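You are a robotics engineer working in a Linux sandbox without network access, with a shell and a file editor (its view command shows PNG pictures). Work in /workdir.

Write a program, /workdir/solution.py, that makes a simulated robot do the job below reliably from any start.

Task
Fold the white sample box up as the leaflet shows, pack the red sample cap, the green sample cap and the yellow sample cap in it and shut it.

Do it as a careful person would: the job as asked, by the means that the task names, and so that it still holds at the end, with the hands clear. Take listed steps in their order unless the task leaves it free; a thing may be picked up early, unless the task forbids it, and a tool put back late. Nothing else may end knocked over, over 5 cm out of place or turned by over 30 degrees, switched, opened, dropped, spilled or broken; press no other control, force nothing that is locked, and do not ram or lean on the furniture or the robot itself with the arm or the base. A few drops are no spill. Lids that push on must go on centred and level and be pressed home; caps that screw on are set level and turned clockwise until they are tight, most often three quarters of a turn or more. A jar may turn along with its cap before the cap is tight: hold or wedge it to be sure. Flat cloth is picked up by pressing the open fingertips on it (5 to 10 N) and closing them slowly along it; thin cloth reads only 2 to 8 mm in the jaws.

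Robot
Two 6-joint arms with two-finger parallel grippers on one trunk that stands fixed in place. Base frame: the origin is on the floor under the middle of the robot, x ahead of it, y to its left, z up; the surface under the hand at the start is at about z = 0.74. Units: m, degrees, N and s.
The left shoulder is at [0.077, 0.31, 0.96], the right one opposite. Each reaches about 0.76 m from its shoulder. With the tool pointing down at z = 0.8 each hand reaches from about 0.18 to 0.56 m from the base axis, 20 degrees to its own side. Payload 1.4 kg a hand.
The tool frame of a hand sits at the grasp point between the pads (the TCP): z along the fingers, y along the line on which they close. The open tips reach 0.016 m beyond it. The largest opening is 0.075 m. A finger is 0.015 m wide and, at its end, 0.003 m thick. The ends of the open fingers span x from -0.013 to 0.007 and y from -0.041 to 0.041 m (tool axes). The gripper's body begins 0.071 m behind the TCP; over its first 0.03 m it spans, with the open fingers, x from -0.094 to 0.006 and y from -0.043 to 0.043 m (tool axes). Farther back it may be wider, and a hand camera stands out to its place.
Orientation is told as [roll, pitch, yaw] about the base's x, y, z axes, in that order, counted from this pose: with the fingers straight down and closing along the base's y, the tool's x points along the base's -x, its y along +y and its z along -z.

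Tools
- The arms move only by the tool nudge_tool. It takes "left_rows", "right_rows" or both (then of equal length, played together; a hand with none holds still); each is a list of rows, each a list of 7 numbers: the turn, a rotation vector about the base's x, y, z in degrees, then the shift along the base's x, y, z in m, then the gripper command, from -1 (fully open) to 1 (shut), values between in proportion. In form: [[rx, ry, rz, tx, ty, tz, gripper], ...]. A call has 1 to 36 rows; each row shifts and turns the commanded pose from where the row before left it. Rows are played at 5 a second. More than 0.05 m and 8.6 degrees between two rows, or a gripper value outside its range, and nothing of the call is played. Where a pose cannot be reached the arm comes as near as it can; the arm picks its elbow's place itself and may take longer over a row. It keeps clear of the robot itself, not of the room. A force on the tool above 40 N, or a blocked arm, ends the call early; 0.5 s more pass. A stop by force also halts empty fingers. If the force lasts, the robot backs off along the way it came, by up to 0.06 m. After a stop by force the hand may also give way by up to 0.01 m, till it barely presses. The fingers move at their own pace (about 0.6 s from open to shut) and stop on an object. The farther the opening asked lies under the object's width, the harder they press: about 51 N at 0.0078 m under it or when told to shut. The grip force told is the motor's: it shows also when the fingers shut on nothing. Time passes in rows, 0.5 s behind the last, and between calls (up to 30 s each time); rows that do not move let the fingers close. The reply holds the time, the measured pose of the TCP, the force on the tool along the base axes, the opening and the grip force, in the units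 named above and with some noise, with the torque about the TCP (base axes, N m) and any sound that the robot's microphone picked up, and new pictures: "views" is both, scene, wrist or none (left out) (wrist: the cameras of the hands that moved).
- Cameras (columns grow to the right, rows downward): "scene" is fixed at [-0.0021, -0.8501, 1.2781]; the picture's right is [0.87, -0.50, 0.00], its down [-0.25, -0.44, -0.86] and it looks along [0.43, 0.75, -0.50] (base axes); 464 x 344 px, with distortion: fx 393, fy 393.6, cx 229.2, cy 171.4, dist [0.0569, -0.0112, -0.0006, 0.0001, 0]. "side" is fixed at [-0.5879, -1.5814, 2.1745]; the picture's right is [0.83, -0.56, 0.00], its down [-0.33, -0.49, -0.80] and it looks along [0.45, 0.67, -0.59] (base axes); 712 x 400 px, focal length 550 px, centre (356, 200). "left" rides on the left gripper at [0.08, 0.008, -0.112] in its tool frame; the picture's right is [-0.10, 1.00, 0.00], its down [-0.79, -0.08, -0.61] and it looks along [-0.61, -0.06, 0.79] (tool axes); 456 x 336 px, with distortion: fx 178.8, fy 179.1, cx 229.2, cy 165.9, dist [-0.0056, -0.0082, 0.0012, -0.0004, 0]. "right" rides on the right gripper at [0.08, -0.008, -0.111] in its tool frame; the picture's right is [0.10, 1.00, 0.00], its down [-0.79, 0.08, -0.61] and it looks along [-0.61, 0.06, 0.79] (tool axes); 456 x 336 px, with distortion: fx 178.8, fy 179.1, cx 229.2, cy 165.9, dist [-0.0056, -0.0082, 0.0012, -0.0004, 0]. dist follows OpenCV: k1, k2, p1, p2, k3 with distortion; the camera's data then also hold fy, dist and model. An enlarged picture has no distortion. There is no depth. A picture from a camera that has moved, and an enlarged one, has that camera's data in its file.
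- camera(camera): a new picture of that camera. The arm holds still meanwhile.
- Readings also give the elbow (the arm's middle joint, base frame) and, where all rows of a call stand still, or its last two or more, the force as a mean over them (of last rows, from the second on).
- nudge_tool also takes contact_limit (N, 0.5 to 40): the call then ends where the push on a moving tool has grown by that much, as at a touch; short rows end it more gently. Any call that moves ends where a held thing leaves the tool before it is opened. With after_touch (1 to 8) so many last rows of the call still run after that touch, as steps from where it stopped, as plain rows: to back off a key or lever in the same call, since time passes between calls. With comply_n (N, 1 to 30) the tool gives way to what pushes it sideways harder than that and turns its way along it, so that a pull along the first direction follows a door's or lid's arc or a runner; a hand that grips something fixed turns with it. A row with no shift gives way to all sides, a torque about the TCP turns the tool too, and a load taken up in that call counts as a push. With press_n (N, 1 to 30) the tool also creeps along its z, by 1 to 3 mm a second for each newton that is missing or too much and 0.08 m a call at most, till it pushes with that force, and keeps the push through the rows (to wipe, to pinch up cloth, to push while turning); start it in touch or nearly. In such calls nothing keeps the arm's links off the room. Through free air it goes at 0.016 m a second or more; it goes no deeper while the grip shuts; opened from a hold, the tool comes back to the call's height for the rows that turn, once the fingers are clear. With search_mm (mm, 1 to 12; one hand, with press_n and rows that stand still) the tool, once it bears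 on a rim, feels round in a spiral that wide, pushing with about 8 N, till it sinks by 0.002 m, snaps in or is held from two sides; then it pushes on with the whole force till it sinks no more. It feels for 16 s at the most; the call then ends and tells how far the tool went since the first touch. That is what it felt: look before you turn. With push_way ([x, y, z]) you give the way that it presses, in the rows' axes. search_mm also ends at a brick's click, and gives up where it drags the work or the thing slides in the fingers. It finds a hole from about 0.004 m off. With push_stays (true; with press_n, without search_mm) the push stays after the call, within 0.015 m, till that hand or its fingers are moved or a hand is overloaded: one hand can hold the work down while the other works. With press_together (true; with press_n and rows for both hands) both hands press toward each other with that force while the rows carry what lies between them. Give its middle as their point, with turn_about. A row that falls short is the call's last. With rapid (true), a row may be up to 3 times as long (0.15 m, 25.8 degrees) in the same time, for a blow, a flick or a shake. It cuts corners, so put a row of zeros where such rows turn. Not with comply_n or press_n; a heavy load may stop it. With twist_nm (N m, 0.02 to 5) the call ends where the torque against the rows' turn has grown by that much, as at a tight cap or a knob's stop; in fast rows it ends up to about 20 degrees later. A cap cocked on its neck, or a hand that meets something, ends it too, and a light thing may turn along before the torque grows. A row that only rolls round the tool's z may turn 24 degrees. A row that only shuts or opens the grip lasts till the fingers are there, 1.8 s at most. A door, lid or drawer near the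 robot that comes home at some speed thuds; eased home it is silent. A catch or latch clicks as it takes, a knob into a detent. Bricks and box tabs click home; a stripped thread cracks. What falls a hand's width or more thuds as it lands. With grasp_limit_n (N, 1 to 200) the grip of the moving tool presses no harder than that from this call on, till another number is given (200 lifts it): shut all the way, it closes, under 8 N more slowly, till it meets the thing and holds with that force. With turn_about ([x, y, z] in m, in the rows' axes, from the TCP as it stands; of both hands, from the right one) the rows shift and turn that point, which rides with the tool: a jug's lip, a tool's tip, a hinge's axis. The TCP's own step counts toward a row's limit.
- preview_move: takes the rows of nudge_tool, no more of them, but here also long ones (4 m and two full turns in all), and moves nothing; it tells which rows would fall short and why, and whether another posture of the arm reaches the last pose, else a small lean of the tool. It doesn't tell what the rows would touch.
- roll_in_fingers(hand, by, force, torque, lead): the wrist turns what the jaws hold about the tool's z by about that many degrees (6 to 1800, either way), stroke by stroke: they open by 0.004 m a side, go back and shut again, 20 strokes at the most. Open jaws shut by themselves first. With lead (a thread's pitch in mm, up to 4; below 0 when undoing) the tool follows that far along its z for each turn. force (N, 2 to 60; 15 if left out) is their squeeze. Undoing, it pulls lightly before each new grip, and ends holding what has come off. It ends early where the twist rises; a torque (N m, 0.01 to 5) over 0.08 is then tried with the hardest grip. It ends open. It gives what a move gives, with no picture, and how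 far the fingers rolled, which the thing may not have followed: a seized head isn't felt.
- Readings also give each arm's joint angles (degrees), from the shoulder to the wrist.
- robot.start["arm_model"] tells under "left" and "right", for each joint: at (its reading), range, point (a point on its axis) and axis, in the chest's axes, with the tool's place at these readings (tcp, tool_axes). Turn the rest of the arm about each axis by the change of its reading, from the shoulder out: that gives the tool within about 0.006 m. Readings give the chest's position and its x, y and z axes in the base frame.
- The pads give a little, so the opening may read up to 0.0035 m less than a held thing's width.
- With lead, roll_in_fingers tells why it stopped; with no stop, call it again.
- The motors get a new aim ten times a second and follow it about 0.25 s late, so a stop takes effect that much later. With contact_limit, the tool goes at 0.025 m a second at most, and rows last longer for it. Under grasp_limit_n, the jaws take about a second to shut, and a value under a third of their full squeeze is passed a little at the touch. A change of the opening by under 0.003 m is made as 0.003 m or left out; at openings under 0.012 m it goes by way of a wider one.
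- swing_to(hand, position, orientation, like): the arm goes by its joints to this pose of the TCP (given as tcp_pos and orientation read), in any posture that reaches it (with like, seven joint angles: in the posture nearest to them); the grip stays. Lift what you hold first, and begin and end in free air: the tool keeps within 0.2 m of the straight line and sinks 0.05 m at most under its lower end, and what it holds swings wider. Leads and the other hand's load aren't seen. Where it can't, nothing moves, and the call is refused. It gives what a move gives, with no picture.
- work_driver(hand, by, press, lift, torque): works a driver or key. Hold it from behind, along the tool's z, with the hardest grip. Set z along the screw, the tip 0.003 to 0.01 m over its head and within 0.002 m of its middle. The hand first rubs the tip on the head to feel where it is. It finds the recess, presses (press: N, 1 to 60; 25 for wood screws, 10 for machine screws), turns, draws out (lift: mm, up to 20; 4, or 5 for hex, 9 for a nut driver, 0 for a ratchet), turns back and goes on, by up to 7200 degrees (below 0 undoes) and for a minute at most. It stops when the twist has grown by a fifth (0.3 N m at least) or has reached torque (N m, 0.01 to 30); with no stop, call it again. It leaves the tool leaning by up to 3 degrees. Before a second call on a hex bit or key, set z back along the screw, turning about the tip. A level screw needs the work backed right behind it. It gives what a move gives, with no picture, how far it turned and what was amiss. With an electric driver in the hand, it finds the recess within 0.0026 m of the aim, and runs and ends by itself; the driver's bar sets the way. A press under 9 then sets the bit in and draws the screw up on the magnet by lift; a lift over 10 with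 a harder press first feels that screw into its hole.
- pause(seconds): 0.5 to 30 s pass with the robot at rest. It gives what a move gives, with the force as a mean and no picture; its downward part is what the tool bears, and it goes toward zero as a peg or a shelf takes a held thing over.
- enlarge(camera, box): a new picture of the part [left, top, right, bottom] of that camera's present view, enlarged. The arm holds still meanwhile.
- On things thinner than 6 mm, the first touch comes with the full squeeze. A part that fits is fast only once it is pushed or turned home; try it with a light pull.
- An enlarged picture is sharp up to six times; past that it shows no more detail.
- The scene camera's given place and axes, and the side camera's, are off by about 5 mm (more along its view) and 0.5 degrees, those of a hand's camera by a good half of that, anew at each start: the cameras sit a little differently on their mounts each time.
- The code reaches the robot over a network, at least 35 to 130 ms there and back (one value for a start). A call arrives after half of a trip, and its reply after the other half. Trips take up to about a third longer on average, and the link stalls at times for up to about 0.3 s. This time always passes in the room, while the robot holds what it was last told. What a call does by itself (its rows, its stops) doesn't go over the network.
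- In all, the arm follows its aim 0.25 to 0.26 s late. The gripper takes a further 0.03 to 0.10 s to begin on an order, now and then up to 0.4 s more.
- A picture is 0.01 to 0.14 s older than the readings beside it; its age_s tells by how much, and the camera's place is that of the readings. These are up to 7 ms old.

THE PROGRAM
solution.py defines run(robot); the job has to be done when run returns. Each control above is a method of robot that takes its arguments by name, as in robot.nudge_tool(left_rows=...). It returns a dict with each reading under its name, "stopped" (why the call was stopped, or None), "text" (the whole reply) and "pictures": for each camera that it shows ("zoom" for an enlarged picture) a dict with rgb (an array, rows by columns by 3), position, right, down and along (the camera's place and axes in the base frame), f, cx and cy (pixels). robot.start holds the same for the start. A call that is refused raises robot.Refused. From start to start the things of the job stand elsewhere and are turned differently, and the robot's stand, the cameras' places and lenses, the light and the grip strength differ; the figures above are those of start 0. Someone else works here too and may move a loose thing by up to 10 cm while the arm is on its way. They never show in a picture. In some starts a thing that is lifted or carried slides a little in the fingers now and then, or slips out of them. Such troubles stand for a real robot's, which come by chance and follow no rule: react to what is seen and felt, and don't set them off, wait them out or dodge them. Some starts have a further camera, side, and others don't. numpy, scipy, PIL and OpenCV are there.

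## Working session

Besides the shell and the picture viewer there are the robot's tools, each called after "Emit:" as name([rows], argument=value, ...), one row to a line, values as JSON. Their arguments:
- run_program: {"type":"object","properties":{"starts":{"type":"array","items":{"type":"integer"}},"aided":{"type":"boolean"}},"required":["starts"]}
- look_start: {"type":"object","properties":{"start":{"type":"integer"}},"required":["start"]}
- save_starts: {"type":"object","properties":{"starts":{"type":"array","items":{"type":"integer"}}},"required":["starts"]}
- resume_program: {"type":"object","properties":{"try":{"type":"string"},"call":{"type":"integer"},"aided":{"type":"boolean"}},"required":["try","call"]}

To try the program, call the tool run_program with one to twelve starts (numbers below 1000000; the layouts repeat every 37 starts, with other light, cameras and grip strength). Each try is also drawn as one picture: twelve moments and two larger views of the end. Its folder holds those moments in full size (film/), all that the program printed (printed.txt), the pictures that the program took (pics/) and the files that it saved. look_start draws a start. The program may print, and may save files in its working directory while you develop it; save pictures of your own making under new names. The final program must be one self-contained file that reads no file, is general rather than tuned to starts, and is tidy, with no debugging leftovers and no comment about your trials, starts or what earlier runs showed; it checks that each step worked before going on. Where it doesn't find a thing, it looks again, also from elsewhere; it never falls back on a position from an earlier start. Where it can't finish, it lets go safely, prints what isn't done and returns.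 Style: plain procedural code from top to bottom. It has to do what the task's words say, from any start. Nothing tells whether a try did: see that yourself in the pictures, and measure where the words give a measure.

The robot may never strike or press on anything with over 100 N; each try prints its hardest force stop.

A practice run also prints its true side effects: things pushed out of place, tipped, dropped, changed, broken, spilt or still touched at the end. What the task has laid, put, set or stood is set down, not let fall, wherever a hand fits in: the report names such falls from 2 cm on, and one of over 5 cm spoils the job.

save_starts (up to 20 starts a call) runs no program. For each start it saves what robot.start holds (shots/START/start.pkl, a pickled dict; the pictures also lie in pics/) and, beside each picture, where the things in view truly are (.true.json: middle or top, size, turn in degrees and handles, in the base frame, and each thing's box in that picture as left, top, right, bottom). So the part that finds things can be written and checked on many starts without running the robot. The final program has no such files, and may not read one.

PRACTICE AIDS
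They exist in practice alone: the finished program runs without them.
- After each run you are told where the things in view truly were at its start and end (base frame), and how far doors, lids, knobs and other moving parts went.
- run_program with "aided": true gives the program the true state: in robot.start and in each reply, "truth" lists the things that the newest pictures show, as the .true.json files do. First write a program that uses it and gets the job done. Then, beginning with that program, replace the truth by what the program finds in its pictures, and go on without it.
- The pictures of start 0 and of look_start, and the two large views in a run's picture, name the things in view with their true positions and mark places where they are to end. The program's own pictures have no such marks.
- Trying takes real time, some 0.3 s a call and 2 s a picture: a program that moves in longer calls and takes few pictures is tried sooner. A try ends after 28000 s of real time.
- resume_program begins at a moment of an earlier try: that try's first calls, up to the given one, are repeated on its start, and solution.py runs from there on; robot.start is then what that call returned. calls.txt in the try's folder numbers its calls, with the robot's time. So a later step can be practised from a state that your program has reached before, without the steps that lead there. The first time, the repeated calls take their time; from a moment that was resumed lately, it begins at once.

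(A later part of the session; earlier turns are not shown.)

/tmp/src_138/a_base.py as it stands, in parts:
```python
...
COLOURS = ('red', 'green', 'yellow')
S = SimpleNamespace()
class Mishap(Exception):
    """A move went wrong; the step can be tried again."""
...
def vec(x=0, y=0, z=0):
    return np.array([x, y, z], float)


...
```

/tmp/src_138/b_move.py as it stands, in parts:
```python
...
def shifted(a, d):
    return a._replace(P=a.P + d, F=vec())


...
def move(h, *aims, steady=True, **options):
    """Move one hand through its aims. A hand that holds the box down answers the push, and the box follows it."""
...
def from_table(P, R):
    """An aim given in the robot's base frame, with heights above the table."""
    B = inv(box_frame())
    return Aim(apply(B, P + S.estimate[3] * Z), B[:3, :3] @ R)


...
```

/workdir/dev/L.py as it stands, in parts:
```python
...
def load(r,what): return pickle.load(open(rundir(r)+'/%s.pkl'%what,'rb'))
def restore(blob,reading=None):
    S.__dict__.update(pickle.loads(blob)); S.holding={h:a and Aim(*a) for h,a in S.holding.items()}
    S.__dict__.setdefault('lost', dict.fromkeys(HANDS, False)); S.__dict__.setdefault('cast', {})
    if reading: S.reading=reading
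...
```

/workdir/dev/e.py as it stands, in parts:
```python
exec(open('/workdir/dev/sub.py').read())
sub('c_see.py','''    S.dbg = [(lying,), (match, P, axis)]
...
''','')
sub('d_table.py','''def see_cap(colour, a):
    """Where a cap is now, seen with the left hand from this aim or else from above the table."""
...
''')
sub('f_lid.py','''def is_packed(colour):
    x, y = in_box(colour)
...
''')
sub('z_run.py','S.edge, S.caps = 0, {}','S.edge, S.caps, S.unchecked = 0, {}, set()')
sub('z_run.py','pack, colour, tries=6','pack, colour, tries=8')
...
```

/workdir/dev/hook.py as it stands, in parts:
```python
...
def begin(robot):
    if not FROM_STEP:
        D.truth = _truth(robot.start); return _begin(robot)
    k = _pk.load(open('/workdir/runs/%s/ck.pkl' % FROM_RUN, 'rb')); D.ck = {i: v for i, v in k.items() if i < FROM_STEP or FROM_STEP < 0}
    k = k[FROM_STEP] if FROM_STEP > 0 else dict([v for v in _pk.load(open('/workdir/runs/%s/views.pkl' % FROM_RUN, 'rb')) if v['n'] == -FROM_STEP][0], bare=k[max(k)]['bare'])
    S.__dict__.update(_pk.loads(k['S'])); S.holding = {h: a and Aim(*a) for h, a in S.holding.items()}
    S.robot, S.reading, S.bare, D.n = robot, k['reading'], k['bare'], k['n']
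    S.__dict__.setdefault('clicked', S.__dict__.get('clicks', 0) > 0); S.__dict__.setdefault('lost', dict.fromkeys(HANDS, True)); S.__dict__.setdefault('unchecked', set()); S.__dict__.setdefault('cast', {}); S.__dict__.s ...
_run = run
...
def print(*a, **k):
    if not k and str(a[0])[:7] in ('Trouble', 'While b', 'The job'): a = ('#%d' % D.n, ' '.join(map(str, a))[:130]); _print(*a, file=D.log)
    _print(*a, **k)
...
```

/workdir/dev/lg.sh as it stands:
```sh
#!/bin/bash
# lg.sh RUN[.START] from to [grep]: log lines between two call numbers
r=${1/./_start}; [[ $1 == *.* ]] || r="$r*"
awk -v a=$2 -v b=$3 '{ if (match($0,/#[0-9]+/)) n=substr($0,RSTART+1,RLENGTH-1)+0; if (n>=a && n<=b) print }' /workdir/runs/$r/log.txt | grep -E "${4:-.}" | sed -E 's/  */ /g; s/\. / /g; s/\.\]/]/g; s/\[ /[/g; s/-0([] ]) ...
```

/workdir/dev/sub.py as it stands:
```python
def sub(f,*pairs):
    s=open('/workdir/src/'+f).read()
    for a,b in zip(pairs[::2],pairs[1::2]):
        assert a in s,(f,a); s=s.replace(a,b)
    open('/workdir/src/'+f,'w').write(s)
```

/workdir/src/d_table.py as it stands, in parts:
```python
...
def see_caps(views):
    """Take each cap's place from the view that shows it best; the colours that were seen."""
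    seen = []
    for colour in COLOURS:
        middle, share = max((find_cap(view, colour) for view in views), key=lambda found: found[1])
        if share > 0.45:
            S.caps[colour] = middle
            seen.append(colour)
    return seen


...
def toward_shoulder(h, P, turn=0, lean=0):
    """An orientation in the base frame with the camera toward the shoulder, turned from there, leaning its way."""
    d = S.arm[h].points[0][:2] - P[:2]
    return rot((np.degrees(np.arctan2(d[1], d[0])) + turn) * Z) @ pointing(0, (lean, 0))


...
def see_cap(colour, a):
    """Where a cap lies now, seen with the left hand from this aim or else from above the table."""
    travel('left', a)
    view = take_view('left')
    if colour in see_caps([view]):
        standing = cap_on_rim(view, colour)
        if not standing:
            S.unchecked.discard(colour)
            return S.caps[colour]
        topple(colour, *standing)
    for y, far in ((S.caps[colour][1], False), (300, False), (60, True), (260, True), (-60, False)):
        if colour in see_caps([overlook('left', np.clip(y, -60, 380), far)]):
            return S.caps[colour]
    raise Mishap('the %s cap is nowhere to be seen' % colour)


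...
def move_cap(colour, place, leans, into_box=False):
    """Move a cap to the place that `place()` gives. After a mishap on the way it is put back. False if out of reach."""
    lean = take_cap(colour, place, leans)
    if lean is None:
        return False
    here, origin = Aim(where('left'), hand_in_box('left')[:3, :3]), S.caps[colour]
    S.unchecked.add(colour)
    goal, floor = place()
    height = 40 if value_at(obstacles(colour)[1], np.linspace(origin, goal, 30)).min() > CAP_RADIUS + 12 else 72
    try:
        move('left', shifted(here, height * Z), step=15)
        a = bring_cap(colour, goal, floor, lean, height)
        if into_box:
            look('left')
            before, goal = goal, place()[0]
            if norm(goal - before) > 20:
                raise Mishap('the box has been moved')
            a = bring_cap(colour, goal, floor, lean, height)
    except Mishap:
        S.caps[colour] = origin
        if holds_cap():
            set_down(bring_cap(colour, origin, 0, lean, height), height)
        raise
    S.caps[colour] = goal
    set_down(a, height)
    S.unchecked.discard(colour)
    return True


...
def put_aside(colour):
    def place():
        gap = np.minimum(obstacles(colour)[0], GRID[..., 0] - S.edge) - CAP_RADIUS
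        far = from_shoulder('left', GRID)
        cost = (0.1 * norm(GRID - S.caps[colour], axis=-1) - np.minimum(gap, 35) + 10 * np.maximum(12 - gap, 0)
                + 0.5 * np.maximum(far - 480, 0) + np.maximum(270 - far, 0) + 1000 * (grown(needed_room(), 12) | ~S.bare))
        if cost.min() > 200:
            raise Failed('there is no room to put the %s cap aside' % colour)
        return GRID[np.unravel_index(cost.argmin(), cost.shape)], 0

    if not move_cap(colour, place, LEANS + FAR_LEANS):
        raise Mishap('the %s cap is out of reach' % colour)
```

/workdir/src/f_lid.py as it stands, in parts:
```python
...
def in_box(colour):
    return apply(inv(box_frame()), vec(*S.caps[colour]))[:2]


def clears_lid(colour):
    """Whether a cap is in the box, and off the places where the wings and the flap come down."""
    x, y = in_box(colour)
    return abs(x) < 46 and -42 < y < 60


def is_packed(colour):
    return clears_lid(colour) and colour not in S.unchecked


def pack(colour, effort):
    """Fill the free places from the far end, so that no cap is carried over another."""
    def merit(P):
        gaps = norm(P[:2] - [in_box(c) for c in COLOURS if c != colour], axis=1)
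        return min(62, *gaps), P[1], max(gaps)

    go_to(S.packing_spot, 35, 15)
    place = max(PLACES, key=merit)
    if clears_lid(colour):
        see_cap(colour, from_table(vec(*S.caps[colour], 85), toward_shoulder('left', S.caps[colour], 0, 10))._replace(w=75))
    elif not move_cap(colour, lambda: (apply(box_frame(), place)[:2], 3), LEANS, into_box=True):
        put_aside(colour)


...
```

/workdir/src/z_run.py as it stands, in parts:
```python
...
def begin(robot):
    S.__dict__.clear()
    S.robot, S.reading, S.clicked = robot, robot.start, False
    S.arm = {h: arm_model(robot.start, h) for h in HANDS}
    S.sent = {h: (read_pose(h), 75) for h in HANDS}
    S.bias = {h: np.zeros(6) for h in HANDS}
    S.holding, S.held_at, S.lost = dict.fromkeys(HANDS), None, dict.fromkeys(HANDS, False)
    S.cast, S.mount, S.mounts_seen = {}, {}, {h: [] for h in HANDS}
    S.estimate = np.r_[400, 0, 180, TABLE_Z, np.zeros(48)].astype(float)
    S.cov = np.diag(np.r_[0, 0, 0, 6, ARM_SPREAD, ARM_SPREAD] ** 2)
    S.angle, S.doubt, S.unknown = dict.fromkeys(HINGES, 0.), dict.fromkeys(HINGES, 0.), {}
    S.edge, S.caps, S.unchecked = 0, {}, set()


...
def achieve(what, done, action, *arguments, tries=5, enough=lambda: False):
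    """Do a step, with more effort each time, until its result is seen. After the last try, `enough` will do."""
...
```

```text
truly, at the start (base frame, m): white sample box middle [0.482, -0.157, 0.741], turned 159.0 degrees; red sample cap middle [0.473, 0.244, 0.753], turned -73.0 degrees; white sample box inside top [0.482, -0.158, 0.743], turned 159.0 degrees; green sample cap middle [0.411, 0.124, 0.753], turned 26.0 degrees; yellow sample cap middle [0.624, 0.192, 0.753], turned -5.0 degrees; white paste jar middle [0.385, 0.515, 0.759], turned -90.0 degrees; white sample box right back ear middle [0.336, -0.225, 0.741], turned to 0.0 degrees (shut 90.0, open 0.0); white sample box right side middle [0.378, -0.116, 0.741], turned to 0.0 degrees (shut 90.0, open 0.0); purple paste jar middle [0.385, 0.345, 0.759], turned -90.0 degrees; white sample box back wall middle [0.44, -0.266, 0.741], turned to -0.0 degrees (shut 90.0, open 0.0); white sample box right lid wing middle [0.303, -0.337, 0.741], turned to 0.0 degrees (shut 90.0, open 0.0); white sample box right front ear middle [0.42, -0.007, 0.741], turned to -0.0 degrees (shut 90.0, open 0.0); white sample box lid middle [0.4, -0.37, 0.741], turned to 0.0 degrees (shut 90.0, open 0.0); white sample box front wall middle [0.525, -0.047, 0.741], turned to -0.0 degrees (shut 90.0, open 0.0); white sample box wall top middle [0.535, -0.02, 0.741], turned to -0.0 degrees (shut 90.0, open 0.0); white sample box left back ear middle [0.545, -0.306, 0.741], turned to 0.0 degrees (shut 90.0, open 0.0)
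truly, at the end (base frame, m): white sample box middle [0.417, 0.039, 0.741], turned 178.0 degrees; white sample box inside top [0.417, 0.037, 0.743], turned 178.0 degrees; yellow sample cap middle [0.451, 0.058, 0.756], turned 17.0 degrees; white sample box wall top middle [0.421, 0.128, 0.793], turned to 82.2 degrees (shut 90.0, open 0.0); white sample box right front ear middle [0.364, 0.13, 0.767], turned to 89.6 degrees (shut 90.0, open 0.0); white sample box right lid wing middle [0.337, 0.038, 0.77], turned to 94.9 degrees (shut 90.0, open 0.0); white sample box right side middle [0.331, 0.042, 0.767], turned to 90.5 degrees (shut 90.0, open 0.0); white sample box inner wall middle [0.42, 0.124, 0.768], turned to 96.9 degrees (shut 90.0, open 0.0); white sample box lid middle [0.417, 0.032, 0.79], turned to 94.2 degrees (shut 90.0, open 0.0); white sample box front wall middle [0.421, 0.131, 0.767], turned to 89.5 degrees (shut 90.0, open 0.0); white sample box lid flap middle [0.42, 0.119, 0.766], turned to 85.6 degrees (shut 90.0, open 0.0); white sample box left front ear middle [0.478, 0.125, 0.767], turned to 89.6 degrees (shut 90.0, open 0.0); white sample box right back ear middle [0.356, -0.046, 0.767], turned to 91.0 degrees (shut 90.0, open 0.0); white sample box left lid wing middle [0.497, 0.032, 0.77], turned to 95.5 degrees (shut 90.0, open 0.0); white sample box left side middle [0.504, 0.036, 0.767], turned to 89.9 degrees (shut 90.0, open 0.0); white sample box back wall middle [0.413, -0.053, 0.767], turned to 87.8 degrees (shut 90.0, open 0.0)
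truly, parts that move: white sample box right back ear turns from 90 (shut) to 0 (open) degrees: 0 at the start, -78.3 to 172 on the way, 91 at the end; white sample box right side turns from 90 (shut) to 0 (open) degrees: 0 at the start, 0 to 161 on the way, 90.5 at the end; white sample box back wall turns from 90 (shut) to 0 (open) degrees: -0 at the start, -2.4 to 90.6 on the way, 87.8 at the end; white sample box right lid wing turns from 90 (shut) to 0 (open) degrees: 0 at the start, 0 to 172 on the way, 94.9 at the end; white sample box right front ear turns from 90 (shut) to 0 (open) degrees: -0 at the start, -78.4 to 172 on the way, 89.6 at the end; white sample box lid turns from 90 (shut) to 0 (open) degrees: 0 at the start, -1.1 to 94.2 on the way, 94.2 at the end; white sample box front wall turns from 90 (shut) to 0 (open) degrees: -0 at the start, -0.7 to 90.7 on the way, 89.5 at the end; white sample box wall top turns from 90 (shut) to 0 (open) degrees: -0 at the start, -0.1 to 97.5 on the way, 82.2 at the end
The box is folded, packed and shut.
calls 645 clock 1010.1

start 142: the program ran to its end; ended at 1126 s after 730 calls; force stops 0; side effects: none; picture: runs/140_start142/film.png
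truly, at the start (base frame, m): white sample box middle [0.502, -0.161, 0.741], turned -148.0 degrees; red sample cap middle [0.453, 0.248, 0.753], turned -32.0 degrees; white sample box inside top [0.503, -0.162, 0.743], turned -148.0 degrees; green sample cap middle [0.516, 0.12, 0.753], turned -52.0 degrees; yellow sample cap middle [0.652, 0.169, 0.753], turned 28.0 degrees; white paste jar middle [0.385, 0.515, 0.759], turned -90.0 degrees; white sample box right side middle [0.407, -0.22, 0.741], turned to 0.0 degrees (shut 90.0, open 0.0); white sample box right front ear middle [0.345, -0.12, 0.741], turned to -0.0 degrees (shut 90.0, open 0.0); white sample box front wall middle [0.44, -0.061, 0.741], turned to -0.0 degrees (shut 90.0, open 0.0); white sample box right back ear middle [0.469, -0.319, 0.741], turned to 0.0 degrees (shut 90.0, open 0.0); white sample box wall top middle [0.425, -0.037, 0.741], turned to -0.0 degrees (shut 90.0, open 0.0); purple paste jar middle [0.385, 0.345, 0.759], turned -90.0 degrees; white sample box inner wall middle [0.41, -0.012, 0.741], turned to 0.0 degrees (shut 90.0, open 0.0); white sample box back wall middle [0.564, -0.26, 0.741], turned to -0.0 degrees (shut 90.0, open 0.0); white sample box left side middle [0.598, -0.102, 0.741], turned to 0.0 degrees (shut 90.0, open 0.0); white sample box left front ear middle [0.536, -0.002, 0.741], turned to -0.0 degrees (shut 90.0, open 0.0)
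truly, at the end (base frame, m): white sample box middle [0.425, 0.049, 0.741], turned 178.0 degrees; red sample cap middle [0.421, 0.002, 0.756], turned -120.0 degrees; white sample box inside top [0.425, 0.047, 0.743], turned 178.0 degrees; green sample cap middle [0.388, 0.07, 0.756], turned -49.0 degrees; yellow sample cap middle [0.46, 0.067, 0.756], turned 33.0 degrees; white sample box wall top middle [0.428, 0.137, 0.793], turned to 83.3 degrees (shut 90.0, open 0.0); white sample box right front ear middle [0.371, 0.139, 0.767], turned to 89.6 degrees (shut 90.0, open 0.0); white sample box right side middle [0.339, 0.051, 0.767], turned to 90.3 degrees (shut 90.0, open 0.0); white sample box right lid wing middle [0.344, 0.047, 0.769], turned to 91.6 degrees (shut 90.0, open 0.0); white sample box lid middle [0.425, 0.042, 0.789], turned to 94.5 degrees (shut 90.0, open 0.0); white sample box inner wall middle [0.428, 0.134, 0.768], turned to 95.9 degrees (shut 90.0, open 0.0); white sample box front wall middle [0.428, 0.141, 0.767], turned to 89.5 degrees (shut 90.0, open 0.0); white sample box lid flap middle [0.428, 0.129, 0.765], turned to 85.3 degrees (shut 90.0, open 0.0); white sample box left front ear middle [0.485, 0.136, 0.767], turned to 89.6 degrees (shut 90.0, open 0.0); white sample box right back ear middle [0.365, -0.038, 0.767], turned to 90.0 degrees (shut 90.0, open 0.0); white sample box left lid wing middle [0.505, 0.042, 0.769], turned to 95.1 degrees (shut 90.0, open 0.0)
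truly, parts that move: white sample box right side turns from 90 (shut) to 0 (open) degrees: 0 at the start, 0 to 161.2 on the way, 90.3 at the end; white sample box right front ear turns from 90 (shut) to 0 (open) degrees: -0 at the start, -78.9 to 172 on the way, 89.6 at the end; white sample box front wall turns from 90 (shut) to 0 (open) degrees: -0 at the start, -0.3 to 90.6 on the way, 89.5 at the end; white sample box right back ear turns from 90 (shut) to 0 (open) degrees: 0 at the start, -78.9 to 172 on the way, 90 at the end; white sample box wall top turns from 90 (shut) to 0 (open) degrees: -0 at the start, -0 to 97.8 on the way, 83.3 at the end; white sample box inner wall turns from 90 (shut) to 0 (open) degrees: 0 at the start, -0.2 to 107.4 on the way, 95.9 at the end; white sample box back wall turns from 90 (shut) to 0 (open) degrees: -0 at the start, -2.2 to 90.6 on the way, 87.7 at the end; white sample box left side turns from 90 (shut) to 0 (open) degrees: 0 at the start, 0 to 161 on the way, 90.2 at the end
17@482 x2
The box is folded, packed and shut.
calls 730 clock 1126.3

start 143: the program ran to its end; ended at 990 s after 641 calls; force stops 0; side effects: none; picture: runs/140_start143/film.png
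truly, at the start (base frame, m): white sample box middle [0.466, -0.157, 0.741], turned 158.0 degrees; red sample cap middle [0.562, 0.135, 0.753], turned 136.0 degrees; white sample box inside top [0.466, -0.158, 0.743], turned 158.0 degrees; green sample cap middle [0.41, 0.253, 0.753], turned -177.0 degrees; yellow sample cap middle [0.426, 0.158, 0.753], turned 90.0 degrees; white sample box right side middle [0.362, -0.115, 0.741], turned to 0.0 degrees (shut 90.0, open 0.0); white sample box right back ear middle [0.319, -0.223, 0.741], turned to 0.0 degrees (shut 90.0, open 0.0); white sample box back wall middle [0.422, -0.265, 0.741], turned to -0.0 degrees (shut 90.0, open 0.0); white sample box right front ear middle [0.406, -0.006, 0.741], turned to -0.0 degrees (shut 90.0, open 0.0); white sample box right lid wing middle [0.285, -0.334, 0.741], turned to 0.0 degrees (shut 90.0, open 0.0); purple paste jar middle [0.285, 0.345, 0.759], turned -90.0 degrees; white sample box front wall middle [0.51, -0.048, 0.741], turned to -0.0 degrees (shut 90.0, open 0.0); white sample box lid middle [0.38, -0.369, 0.741], turned to 0.0 degrees (shut 90.0, open 0.0); white sample box wall top middle [0.521, -0.021, 0.741], turned to -0.0 degrees (shut 90.0, open 0.0); white sample box inner wall middle [0.531, 0.005, 0.741], turned to 0.0 degrees (shut 90.0, open 0.0); white sample box left side middle [0.57, -0.198, 0.741], turned to 0.0 degrees (shut 90.0, open 0.0)
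truly, at the end (base frame, m): white sample box middle [0.417, 0.027, 0.741], turned 177.0 degrees; red sample cap middle [0.413, -0.014, 0.756], turned 55.0 degrees; white sample box inside top [0.416, 0.025, 0.743], turned 177.0 degrees; white sample box wall top middle [0.422, 0.115, 0.793], turned to 82.8 degrees (shut 90.0, open 0.0); white sample box right front ear middle [0.364, 0.118, 0.767], turned to 89.6 degrees (shut 90.0, open 0.0); white sample box right lid wing middle [0.335, 0.027, 0.772], turned to 90.9 degrees (shut 90.0, open 0.0); white sample box right side middle [0.33, 0.031, 0.767], turned to 89.8 degrees (shut 90.0, open 0.0); white sample box lid middle [0.416, 0.019, 0.792], turned to 92.6 degrees (shut 90.0, open 0.0); white sample box lid flap middle [0.421, 0.107, 0.771], turned to 87.1 degrees (shut 90.0, open 0.0); white sample box inner wall middle [0.421, 0.111, 0.768], turned to 96.4 degrees (shut 90.0, open 0.0); white sample box front wall middle [0.422, 0.118, 0.767], turned to 89.5 degrees (shut 90.0, open 0.0); white sample box left front ear middle [0.479, 0.112, 0.767], turned to 89.6 degrees (shut 90.0, open 0.0); white sample box right back ear middle [0.354, -0.058, 0.767], turned to 90.0 degrees (shut 90.0, open 0.0); white sample box left lid wing middle [0.496, 0.018, 0.772], turned to 95.5 degrees (shut 90.0, open 0.0); white sample box back wall middle [0.411, -0.066, 0.767], turned to 87.6 degrees (shut 90.0, open 0.0); white sample box left side middle [0.503, 0.022, 0.767], turned to 89.8 degrees (shut 90.0, open 0.0)
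truly, parts that move: white sample box right side turns from 90 (shut) to 0 (open) degrees: 0 at the start, 0 to 161.2 on the way, 89.8 at the end; white sample box right back ear turns from 90 (shut) to 0 (open) degrees: 0 at the start, -78.9 to 172 on the way, 90 at the end; white sample box back wall turns from 90 (shut) to 0 (open) degrees: -0 at the start, -2.2 to 90.6 on the way, 87.6 at the end; white sample box right front ear turns from 90 (shut) to 0 (open) degrees: -0 at the start, -78.9 to 172 on the way, 89.6 at the end; white sample box right lid wing turns from 90 (shut) to 0 (open) degrees: 0 at the start, 0 to 162.7 on the way, 90.9 at the end; white sample box front wall turns from 90 (shut) to 0 (open) degrees: -0 at the start, -0.3 to 90.7 on the way, 89.5 at the end; white sample box lid turns from 90 (shut) to 0 (open) degrees: 0 at the start, -0.9 to 92.6 on the way, 92.6 at the end; white sample box wall top turns from 90 (shut) to 0 (open) degrees: -0 at the start, -0 to 97.1 on the way, 82.8 at the end
The box is folded, packed and shut.
calls 641 clock 990.2

start 146: the program ran to its end; ended at 1133 s after 742 calls; force stops 0; side effects: none; picture: runs/140_start146/film.png
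truly, at the start (base frame, m): white sample box middle [0.414, -0.102, 0.741], turned 145.0 degrees; red sample cap middle [0.363, 0.187, 0.753], turned -133.0 degrees; white sample box inside top [0.413, -0.104, 0.743], turned 145.0 degrees; green sample cap middle [0.37, 0.312, 0.753], turned -103.0 degrees; yellow sample cap middle [0.47, 0.255, 0.753], turned 110.0 degrees; white sample box right side middle [0.323, -0.037, 0.741], turned to 0.0 degrees (shut 90.0, open 0.0); white sample box right back ear middle [0.255, -0.132, 0.741], turned to 0.0 degrees (shut 90.0, open 0.0); white sample box back wall middle [0.346, -0.198, 0.741], turned to -0.0 degrees (shut 90.0, open 0.0); white sample box right front ear middle [0.391, 0.058, 0.741], turned to -0.0 degrees (shut 90.0, open 0.0); white sample box front wall middle [0.482, -0.007, 0.741], turned to -0.0 degrees (shut 90.0, open 0.0); white sample box left side middle [0.505, -0.167, 0.741], turned to 0.0 degrees (shut 90.0, open 0.0); white sample box right lid wing middle [0.196, -0.233, 0.741], turned to 0.0 degrees (shut 90.0, open 0.0); white sample box left back ear middle [0.438, -0.262, 0.741], turned to 0.0 degrees (shut 90.0, open 0.0); white sample box lid middle [0.281, -0.289, 0.741], turned to 0.0 degrees (shut 90.0, open 0.0); white sample box wall top middle [0.499, 0.017, 0.741], turned to -0.0 degrees (shut 90.0, open 0.0); purple paste jar middle [0.285, 0.395, 0.759], turned -90.0 degrees
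truly, at the end (base frame, m): white sample box middle [0.413, 0.032, 0.741], turned 177.0 degrees; red sample cap middle [0.409, -0.011, 0.756], turned 148.0 degrees; white sample box inside top [0.413, 0.03, 0.743], turned 177.0 degrees; green sample cap middle [0.38, 0.053, 0.756], turned -83.0 degrees; yellow sample cap middle [0.45, 0.052, 0.756], turned 125.0 degrees; white sample box wall top middle [0.418, 0.12, 0.793], turned to 81.8 degrees (shut 90.0, open 0.0); white sample box right front ear middle [0.361, 0.123, 0.767], turned to 89.6 degrees (shut 90.0, open 0.0); white sample box right lid wing middle [0.333, 0.032, 0.77], turned to 95.5 degrees (shut 90.0, open 0.0); white sample box right side middle [0.327, 0.037, 0.767], turned to 90.2 degrees (shut 90.0, open 0.0); white sample box lid middle [0.413, 0.025, 0.79], turned to 93.8 degrees (shut 90.0, open 0.0); white sample box inner wall middle [0.418, 0.117, 0.768], turned to 97.3 degrees (shut 90.0, open 0.0); white sample box lid flap middle [0.418, 0.112, 0.767], turned to 85.9 degrees (shut 90.0, open 0.0); white sample box front wall middle [0.418, 0.124, 0.767], turned to 89.5 degrees (shut 90.0, open 0.0); white sample box left front ear middle [0.475, 0.117, 0.767], turned to 89.6 degrees (shut 90.0, open 0.0); white sample box right back ear middle [0.351, -0.053, 0.767], turned to 90.0 degrees (shut 90.0, open 0.0); white sample box left lid wing middle [0.495, 0.023, 0.77], turned to 90.4 degrees (shut 90.0, open 0.0)
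truly, parts that move: white sample box right side turns from 90 (shut) to 0 (open) degrees: 0 at the start, 0 to 161 on the way, 90.2 at the end; white sample box right back ear turns from 90 (shut) to 0 (open) degrees: 0 at the start, -78.4 to 172 on the way, 90 at the end; white sample box back wall turns from 90 (shut) to 0 (open) degrees: -0 at the start, -2 to 90.6 on the way, 87.7 at the end; white sample box right front ear turns from 90 (shut) to 0 (open) degrees: -0 at the start, -78.5 to 172 on the way, 89.6 at the end; white sample box front wall turns from 90 (shut) to 0 (open) degrees: -0 at the start, -0.6 to 90.7 on the way, 89.5 at the end; white sample box left side turns from 90 (shut) to 0 (open) degrees: 0 at the start, 0 to 160.9 on the way, 90 at the end; white sample box right lid wing turns from 90 (shut) to 0 (open) degrees: 0 at the start, 0 to 172 on the way, 95.5 at the end; white sample box left back ear turns from 90 (shut) to 0 (open) degrees: 0 at the start, -77.9 to 158.2 on the way, 89.5 at the end
19@563 x2
The box is folded, packed and shut.
calls 742 clock 1133.0
```

```bash
cd /workdir; cp -r src /tmp/src_140; W=150 dev/lg.sh 140.4 405 440 | cut -c1-150 | head -40; echo; W=150 dev/lg.sh 140.117 400 425 'STOP|HEARD|CAPS|Trouble' | cut -c1-170 | head; grep -h "see_lid" runs/140_start*/log.txt | grep SEE | cut -c1-60
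```

```text
#405 SEE l move_cap/set_down/glance ok 134/0.86 box 393,-14,180 (407,-18,179) rs=90 ls=90 rfe=90 rbe=94 lfe=90 lbe=87 fw=90 wt=82 iw=97
#405 CAPS red [391 -58][406 -59]
15@383 the red cap is packed x1: box 393,-14,180 (407,-18,179) rs=90 ls=90 rfe=90 rbe=94 lfe=90 lbe=87 fw=90 wt=82 iw=97
==== step 16 call 405 the green cap is packed
 #406 put_aside/move_cap/take_cap/see_cap/travel l [-340 -245 105] w75 F[2 0 0]
 #407 SWING put_aside/move_cap/take_cap/see_cap/travel/take_stock l [-9 1 -19]
#409 CAPS green [735 222][742 218]
 #410 put_aside/move_cap/take_cap/settle l [-338 -240 39] w75 F[2 -1 -1]
 lag l [-3.3 2.9 8 ] aim [-342 -237 47]
 #411 put_aside/move_cap/take_cap/settle l [-325 -240 20] w75 F[13 -2 0]
 lag l [-17 2.6 26.9] aim [-342 -237 47]
#411 Trouble before the green cap is packed: the left hand is held up
 #412 recover/back_off l [-326 -240 22] w75 F[-2 1 0]
 #413 recover/back_off l [-324 -239 79] w75 F[0 0 0]
 #414 recover/back_off r [107 375 206] w75 F[0 0 0]
 #415 recover/back_off r [107 375 206] w75 F[-1 0 -1]
 #416 recover/overlook/travel l [122 -343 207] w75 F[-2 -1 0]
 #419 recover/overlook/travel r [122 69 209] w75 F[0 1 0]
 #422 recover/overlook/travel r [121 369 207] w75 F[1 0 1]
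 #425 recover/overlook/travel l [124 -151 204] w75 F[0 0 0]
#418 SEE l recover/find_box ok 237/0.94 box 391,-15,180 (407,-18,179) rs=90 ls=90 rfe=90 rbe=94 lfe=90 lbe=87 fw=90 wt=82 iw=97
#421 SEE r recover/find_box ok 387/0.94 box 391,-15,180 (407,-18,179) rs=90 ls=90 rfe=90 rbe=94 lfe=90 lbe=87 fw=90 wt=82 iw=97
#424 SEE r recover/find_box ok 303/0.89 box 391,-15,180 (407,-18,179) rs=90 ls=90 rfe=90 rbe=94 lfe=90 lbe=87 fw=90 wt=82 iw=97
#427 SEE l recover/find_box ok 387/0.95 box 391,-14,180 (407,-18,179) rs=90 ls=90 rfe=90 rbe=94 lfe=90 lbe=87 fw=90 wt=82 iw=97
#427 CAPS red [392 -60][406 -59] yellow [575 286][594 281]
 #428 put_aside/move_cap/take_cap/see_cap/travel l [-350 -234 105] w75 F[3 -1 0]
 #429 SWING put_aside/move_cap/take_cap/see_cap/travel/take_stock l [-8 -1 -15]
#431 CAPS green [734 226][742 218]
 #432 put_aside/move_cap/take_cap/settle l [-340 -239 34] w75 F[-5 1 -1]
 lag l [-2.9 -1.5 13.8] aim [-343 -240 48]
 #433 put_aside/move_cap/take_cap/settle l [-344 -239 57] w75 F[0 0 0]
 lag l [1.8 -1.1 -9.6] aim [-343 -240 48]
#435 CAPS green [731 226][742 218]
 #436 put_aside/move_cap/take_cap l [-345 -242 26] w75 F[-1 0 0]
 #437 put_aside/move_cap/take_cap l [-345 -243 24] w56 F[-2 0 1]
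 #438 pack/put_aside/move_cap l [-348 -245 103] w56 F[-1 0 0]
 #439 put_aside/move_cap/bring_cap/travel l [-139 -219 89] w56 F[-2 0 0]
 #440 put_aside/move_cap/set_down/settle l [-140 -218 67] w56 F[0 0 0]
 lag l [1.5 -0.8 -4.1] aim [-139 -219 63]

#403 STOP move_cap/bring_cap/travel stopped in row 9 (left hand): the held thing left the tool; the commanded pose is now the 
#403 Trouble before the green cap is packed: stopped in row 9 (left hand): the held thing left the tool; the commanded pose is now the 
#420 CAPS red [357 -58][372 -50] green [335 0][338 32]
#423 CAPS red [361 -58][372 -50] green [330 24][338 32]
#671 SEE l is_shut/see_lid ok 349/0.97 box 365,34,180 (376,4
#675 SEE l is_shut/see_lid ok 342/0.96 box 425,37,177 (421,4
#649 SEE l is_shut/see_lid ok 358/0.98 box 404,37,177 (410,3
#641 SEE l is_shut/see_lid ok 324/0.95 box 420,33,177 (417,3
#726 SEE l is_shut/see_lid ok 320/0.95 box 433,39,177 (425,4
#637 SEE l is_shut/see_lid ok 356/0.97 box 409,33,177 (417,2
#738 SEE l is_shut/see_lid ok 338/0.96 box 408,28,176 (413,3
#616 SEE l is_shut/see_lid ok 357/0.98 box 389,33,178 (392,3
#674 SEE l is_shut/see_lid ok 363/0.98 box 367,41,178 (379,4
#710 SEE l is_shut/see_lid ok 361/0.98 box 396,31,179 (411,2
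#643 SEE l is_shut/see_lid ok 355/0.97 box 371,35,177 (383,4
#661 SEE l is_shut/see_lid ok 360/0.98 box 390,32,177 (393,3
```

```bash
cd /workdir; cat > /tmp/ed.py <<'EOF'
exec(open('/workdir/dev/sub.py').read())
sub('d_table.py', '''        if not standing:
            S.unchecked.discard(colour)
            return S.caps[colour]''', '''        if not standing:
            return S.caps[colour]''', "S.unchecked.add(colour)", "S.not_set_down.add(colour)", "S.unchecked.discard(colour)", "S.not_set_down.discard(colour)")
sub('f_lid.py', '''    return clears_lid(colour) and colour not in S.unchecked''', '''    """A cap that has slipped into the box is taken up again and set down in its place."""
    return clears_lid(colour) and colour not in S.not_set_down''',
'''    if clears_lid(colour):
        see_cap(colour, from_table(vec(*S.caps[colour], 85), toward_shoulder('left', S.caps[colour], 0, 10))._replace(w=75))
    elif not move_cap(''', '''    if not move_cap(''')
sub('z_run.py', "S.edge, S.caps, S.unchecked =", "S.edge, S.caps, S.not_set_down =",
'''    for colour in COLOURS:
        achieve('the %s cap is packed' % colour, lambda: is_packed(colour), pack, colour, tries=8)
''', '''    for colour in COLOURS:
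        achieve('the %s cap is packed' % colour, lambda: is_packed(colour), pack, colour, tries=8,
                enough=lambda: clears_lid(colour))
''')
EOF
python3 /tmp/ed.py; sed -i "s/S.__dict__.setdefault('unchecked', set());/S.__dict__.setdefault('not_set_down', set());/" dev/hook.py; grep -n "unchecked\|not_set_down" src/*.py
cat > dev/inbox.py <<'EOF'
exec(open('/workdir/dev/L.py').read())
A=[]
for d in glob.glob('runs/1[34][0-9]_*/ck.pkl'):
    ck=pickle.load(open(d,'rb'))
    if 18 in ck and 15 in ck:
        restore(ck[18]['S']); P=np.array([in_box(c) for c in COLOURS]); A.append(np.r_[np.abs(P[:,0]).max(),P[:,1].min(),P[:,1].max()])
        if not all(map(clears_lid,COLOURS)): print(d,P.round())
A=np.array(A); print(len(A)); print(np.percentile(A,[0,5,50,95,100],axis=0).round())
EOF
python3 dev/inbox.py
cat > /tmp/drop.py <<'EOF'

_set_down = set_down
_DROPS = [vec(0, -42), vec(), vec(-14, 22), vec(), vec(-3, 6), vec()]
def set_down(a, height):
    if abs(a.P[0]) < 70 and abs(a.P[1]) < 70 and _DROPS:
        d = _DROPS.pop(0)
        if d.any():
            d = d * [np.sign(a.P[0]), 1, 1]
            move('left', shifted(a, d + height * Z)); move('left', shifted(a, d + height * Z)._replace(w=70), wait=3, grasp_limit_n=200)
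            raise Mishap('staged drop at %s' % (a.P + d).round())
    _set_down(a, height)
EOF
python3 dev/build.py quiet from=140.141:15 last=17 extra=/tmp/drop.py
```

```text
src/d_table.py:337:    S.not_set_down.add(colour)
src/d_table.py:356:    S.not_set_down.discard(colour)
src/f_lid.py:20:    return clears_lid(colour) and colour not in S.not_set_down
src/z_run.py:16:    S.edge, S.caps, S.not_set_down = 0, {}, set()
42
[[ 34. -24.  39.]
 [ 35. -23.  40.]
 [ 38. -21.  42.]
 [ 41. -19.  50.]
 [ 42. -18.  50.]]
resume 140_start141 call 389
```

Emit:
resume_program(try="140_start141", call=389, aided=true)

```text
start 141: the program ran to its end; ended at 838 s after 169 calls; force stops 0; side effects: yellow sample was dropped, not set down; yellow sample cap was let fall 8 cm into its place; picture: runs/141_start141/film.png
truly, at the start (base frame, m): white sample box middle [0.482, -0.157, 0.741], turned 159.0 degrees; red sample cap middle [0.473, 0.244, 0.753], turned -73.0 degrees; white sample box inside top [0.482, -0.158, 0.743], turned 159.0 degrees; green sample cap middle [0.411, 0.124, 0.753], turned 26.0 degrees; yellow sample cap middle [0.624, 0.192, 0.753], turned -5.0 degrees; white paste jar middle [0.385, 0.515, 0.759], turned -90.0 degrees; white sample box right back ear middle [0.336, -0.225, 0.741], turned to 0.0 degrees (shut 90.0, open 0.0); white sample box right side middle [0.378, -0.116, 0.741], turned to 0.0 degrees (shut 90.0, open 0.0); purple paste jar middle [0.385, 0.345, 0.759], turned -90.0 degrees; white sample box back wall middle [0.44, -0.266, 0.741], turned to -0.0 degrees (shut 90.0, open 0.0); white sample box right lid wing middle [0.303, -0.337, 0.741], turned to 0.0 degrees (shut 90.0, open 0.0);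 white sample box right front ear middle [0.42, -0.007, 0.741], turned to -0.0 degrees (shut 90.0, open 0.0); white sample box lid middle [0.4, -0.37, 0.741], turned to 0.0 degrees (shut 90.0, open 0.0); white sample box front wall middle [0.525, -0.047, 0.741], turned to -0.0 degrees (shut 90.0, open 0.0); white sample box wall top middle [0.535, -0.02, 0.741], turned to -0.0 degrees (shut 90.0, open 0.0); white sample box left back ear middle [0.545, -0.306, 0.741], turned to 0.0 degrees (shut 90.0, open 0.0)
truly, at the end (base frame, m): white sample box middle [0.412, -0.013, 0.741], turned -180.0 degrees; red sample cap middle [0.409, -0.052, 0.756], turned -93.0 degrees; white sample box inside top [0.412, -0.015, 0.743], turned -180.0 degrees; green sample cap middle [0.383, 0.004, 0.756], turned 52.0 degrees; yellow sample cap middle [0.442, 0.006, 0.756], turned 20.0 degrees; white sample box wall top middle [0.412, 0.076, 0.793], turned to 80.8 degrees (shut 90.0, open 0.0); white sample box left side middle [0.499, -0.012, 0.767], turned to 90.3 degrees (shut 90.0, open 0.0); white sample box inner wall middle [0.412, 0.072, 0.768], turned to 98.3 degrees (shut 90.0, open 0.0); white sample box left front ear middle [0.469, 0.076, 0.767], turned to 89.6 degrees (shut 90.0, open 0.0); white sample box front wall middle [0.412, 0.079, 0.767], turned to 89.5 degrees (shut 90.0, open 0.0); white sample box right front ear middle [0.355, 0.075, 0.767], turned to 89.6 degrees (shut 90.0, open 0.0); white sample box left back ear middle [0.471, -0.103, 0.767], turned to 84.7 degrees (shut 90.0, open 0.0); white sample box right side middle [0.326, -0.014, 0.767], turned to 90.6 degrees (shut 90.0, open 0.0); white sample box right back ear middle [0.355, -0.1, 0.767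], turned to 92.9 degrees (shut 90.0, open 0.0); white sample box back wall middle [0.413, -0.13, 0.742], turned to 0.1 degrees (shut 90.0, open 0.0); white sample box right lid wing middle [0.312, -0.246, 0.742], turned to 0.0 degrees (shut 90.0, open 0.0)
truly, parts that move: white sample box right back ear turns from 90 (shut) to 0 (open) degrees: 0 at the start, -78.3 to 172 on the way, 92.9 at the end; white sample box right side turns from 90 (shut) to 0 (open) degrees: 0 at the start, 0 to 161 on the way, 90.6 at the end; white sample box back wall turns from 90 (shut) to 0 (open) degrees: -0 at the start, -2.4 to 2.6 on the way, 0.1 at the end; white sample box right lid wing turns from 90 (shut) to 0 (open) degrees: 0 at the start, 0 to 0 on the way, 0 at the end; white sample box right front ear turns from 90 (shut) to 0 (open) degrees: -0 at the start, -78.4 to 172 on the way, 89.6 at the end; white sample box lid turns from 90 (shut) to 0 (open) degrees: 0 at the start, -0.1 to 0 on the way, -0.1 at the end; white sample box front wall turns from 90 (shut) to 0 (open) degrees: -0 at the start, -0.7 to 90.7 on the way, 89.5 at the end; white sample box wall top turns from 90 (shut) to 0 (open) degrees: -0 at the start, -0.1 to 97.5 on the way, 80.8 at the end
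#405 Trouble before the red cap is packed: staged drop at [ 0.  0. 11.]
15@389 x2
#459 Trouble before the green cap is packed: staged drop at [22.  2. 10.]
16@443 x2
#516 Trouble before the yellow cap is packed: staged drop at [-33. -14.  12.]
17@500 x2
calls 558 clock 838.4
```

```bash
cd /workdir; W=150 dev/lg.sh 141.141 512 560 | grep -v "lag\|recover" | cut -c1-125 | head -44;  W=150 dev/lg.sh 141.141 405 500 'CAPS|Trouble' | cut -c1-125
```

```text
#513 SEE l move_cap/look/glance ok 115/0.80 box 415,-17,180 (412,-13,180) rs=90 ls=90 rfe=90 rbe=94 lfe=90 lbe=85 fw=90 wt=82
#513 CAPS red [414 -57][409 -52] green [388 0][383 4]
 #514 move_cap/bring_cap/travel l [-36 -18 86] w57 F[2 -2 1]
 #515 pack/move_cap/set_down l [-34 -13 87] w57 F[2 -2 0]
 #516 pack/move_cap/set_down l [-34 -14 87] w70 F[0 -2 -1]
#516 Trouble before the yellow cap is packed: staged drop at [-33 -14 12]
#532 CAPS red [411 -56][409 -52] green [387 1][383 4] yellow [447 -4][446 2]
 #533 move_cap/take_cap/see_cap/travel l [-33 -13 83] w75 F[0 -1 0]
#535 CAPS red [413 -57][409 -52] green [387 -1][383 4] yellow [453 -3][446 2]
 #536 move_cap/take_cap/settle l [-40 -13 46] w75 F[0 0 0]
 #537 move_cap/take_cap/settle l [-38 -16 40] w75 F[0 1 0]
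#539 CAPS red [414 -55][409 -52] green [388 1][383 4] yellow [455 -1][446 2]
 #540 pack/move_cap/take_cap l [-41 -15 11] w75 F[0 0 1]
 #541 pack/move_cap/take_cap l [-41 -16 9] w57 F[-1 0 0]
 #542 pack/move_cap l [-40 -17 43] w57 F[0 0 0]
 #543 move_cap/bring_cap/travel l [-39 -18 51] w57 F[-2 0 0]
#545 SEE l move_cap/look/glance ok 92/0.76 box 415,-18,180 (412,-13,180) rs=90 ls=90 rfe=90 rbe=94 lfe=90 lbe=85 fw=90 wt=82 
#545 CAPS red [414 -57][409 -52] green [387 0][383 4] yellow [491 15][445 2]
 #546 move_cap/bring_cap/travel l [-37 -18 51] w57 F[0 0 -1]
 #547 move_cap/set_down/set_down/settle l [-38 -19 45] w57 F[0 0 0]
 #548 move_cap/set_down/set_down/settle l [-35 -21 42] w57 F[-3 2 -1]
 #549 move_cap/set_down/set_down/settle l [-36 -19 26] w57 F[-1 0 1]
 #550 move_cap/set_down/set_down l [-34 -21 9] w57 F[1 0 1]
 #551 move_cap/set_down/set_down l [-36 -20 9] w70 F[0 0 0]
 #552 move_cap/set_down/set_down l [-34 -21 81] w70 F[1 1 -1]
#554 SEE l move_cap/set_down/set_down/glance ok 117/0.87 box 415,-18,180 (412,-13,180) rs=90 ls=90 rfe=90 rbe=94 lfe=90 lbe=8
#554 CAPS red [413 -56][409 -52] green [388 0][383 4] yellow [449 2][442 6]
17@500 the yellow cap is packed x2: box 415,-18,180 (412,-13,180) rs=90 ls=90 rfe=90 rbe=94 lfe=90 lbe=85 fw=90 wt=82 iw=97
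 #555 back_off l [-34 -21 82] w70 F[1 -1 0]
 #556 back_off l [-34 -21 93] w70 F[0 0 0]
 #557 back_off r [142 365 203] w75 F[1 0 -1]
 #558 back_off r [142 365 203] w75 F[0 0 0]
calls 558 clock 838.4
#405 Trouble before the red cap is packed: staged drop at [0 0 11]
#421 CAPS red [416 -25][413 -16] green [415 161][410 166]
#424 CAPS red [418 -23][413 -16]
#428 CAPS red [419 -22][413 -16]
#434 CAPS
#443 CAPS red [411 -60][409 -52]
#446 CAPS red [413 -61][409 -52] green [416 161][410 166]
#450 CAPS red [413 -61][409 -52] green [415 162][410 166]
#456 CAPS yellow [631 185][624 192]
#459 Trouble before the green cap is packed: staged drop at [22 2 10]
#475 CAPS red [411 -57][409 -52] green [404 -27][390 -2]
#478 CAPS red [412 -58][409 -52] green [392 -9][390 -2]
#481 CAPS red [413 -56][409 -52] green [395 -7][390 -2]
#485 CAPS red [414 -57][409 -52] green [395 -8][390 -2]
#491 CAPS
#500 CAPS green [387 -1][383 4] yellow [629 185][624 192]
```

```bash
cd /workdir; cat > /tmp/ed.py <<'EOF'
exec(open('/workdir/dev/sub.py').read())
sub('z_run.py', '''    for colour in COLOURS:
        achieve('the %s cap is packed' % colour, lambda: is_packed(colour), pack, colour, tries=8,
                enough=lambda: clears_lid(colour))
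''', '''    # The second round sees to a cap that a later one has pushed out of its place.
    for colour in 2 * COLOURS:
        achieve('the %s cap is packed' % colour, lambda: is_packed(colour), pack, colour, tries=8)
''')
EOF
python3 /tmp/ed.py; python3 dev/build.py final; cp -r src /tmp/src_142; cp solution.py /tmp/solution_142.py
wc solution.py; grep -n "open(\|pickle\|truth\|imwrite\|import \|print(" solution.py; grep -n "#" solution.py | cut -c1-150; awk 'length>130' solution.py | wc -l
python3 - <<'EOF'
import ast,re
s=open('/workdir/solution.py').read(); t=ast.parse(s)
names=[n.name for n in t.body if isinstance(n,(ast.FunctionDef,ast.ClassDef))]+[x.id for n in t.body if isinstance(n,ast.Assign) for g in n.targets for x in ast.walk(g) if isinstance(x,ast.Name)]
print('unused',[n for n in names if len(re.findall(r'\b'+n+r'\b',s))<2]); print('twice',[n for n in set(names) if names.count(n)>1])
import builtins
glob=set(names)|set(dir(builtins))|{'re','namedtuple','SimpleNamespace','cv2','np','inv','norm','Rotation'}
for f in t.body:
    if isinstance(f,ast.FunctionDef):
        loc={x.id for x in ast.walk(f) if isinstance(x,ast.Name) and isinstance(x.ctx,ast.Store)}|{x.arg for x in ast.walk(f) if isinstance(x,ast.arg)}|{x.name for x in ast.walk(f) if isinstance(x,(ast.FunctionDef,ast.ExceptHandler))}
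        used={x.id for x in ast.walk(f) if isinstance(x,ast.Name) and isinstance(x.ctx,ast.Load)}
        if used-loc-glob: print('undefined',f.name,used-loc-glob)
        un={x.id for x in ast.walk(f) if isinstance(x,ast.Name) and isinstance(x.ctx,ast.Store)}-used-{'_'}
        if un: print('unused local',f.name,un)
EOF
ls runs | sed 's/.*start//' | sort -n | uniq | awk '$1>110' | tr '\n' ' '
```

```text
 2033 12359 86909 solution.py
8:import re
9:from collections import namedtuple
10:from types import SimpleNamespace
12:import cv2
13:import numpy as np
14:from numpy.linalg import inv, norm
15:from scipy.spatial.transform import Rotation
461:            print('While backing off:', trouble)
1988:            print('Trouble before %s: %s' % (what, trouble))
2029:        print('The box is folded, packed and shut.')
2031:        print('The job is not finished:', trouble)
39:# ---------------------------------------------------------------- geometry
92:# ---------------------------------------------------------------- the arms and their errors
147:# The estimate holds the box's x, y, yaw and z, and for each arm: joint offsets, joint scale errors, the error of
148:# its base, and what is left over at the hand in its present posture.
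183:# ---------------------------------------------------------------- motion
185:# An aim puts the tool's point `at` on P with the orientation R (box frame), the jaws at w, pushing with F.
463:# ---------------------------------------------------------------- the card
578:# ---------------------------------------------------------------- pictures
999:# ---------------------------------------------------------------- the table, and moving things about on it
1385:# ---------------------------------------------------------------- folding the tray
1731:# ---------------------------------------------------------------- packing, and the lid
1948:# ---------------------------------------------------------------- the job
2016:    # The second round sees to a cap that a later one has pushed out of its place.
1
unused ['run']
twice []
112 113 115 117 118 120 122 126 130 131 134 136 140 141 142 143 146 
```

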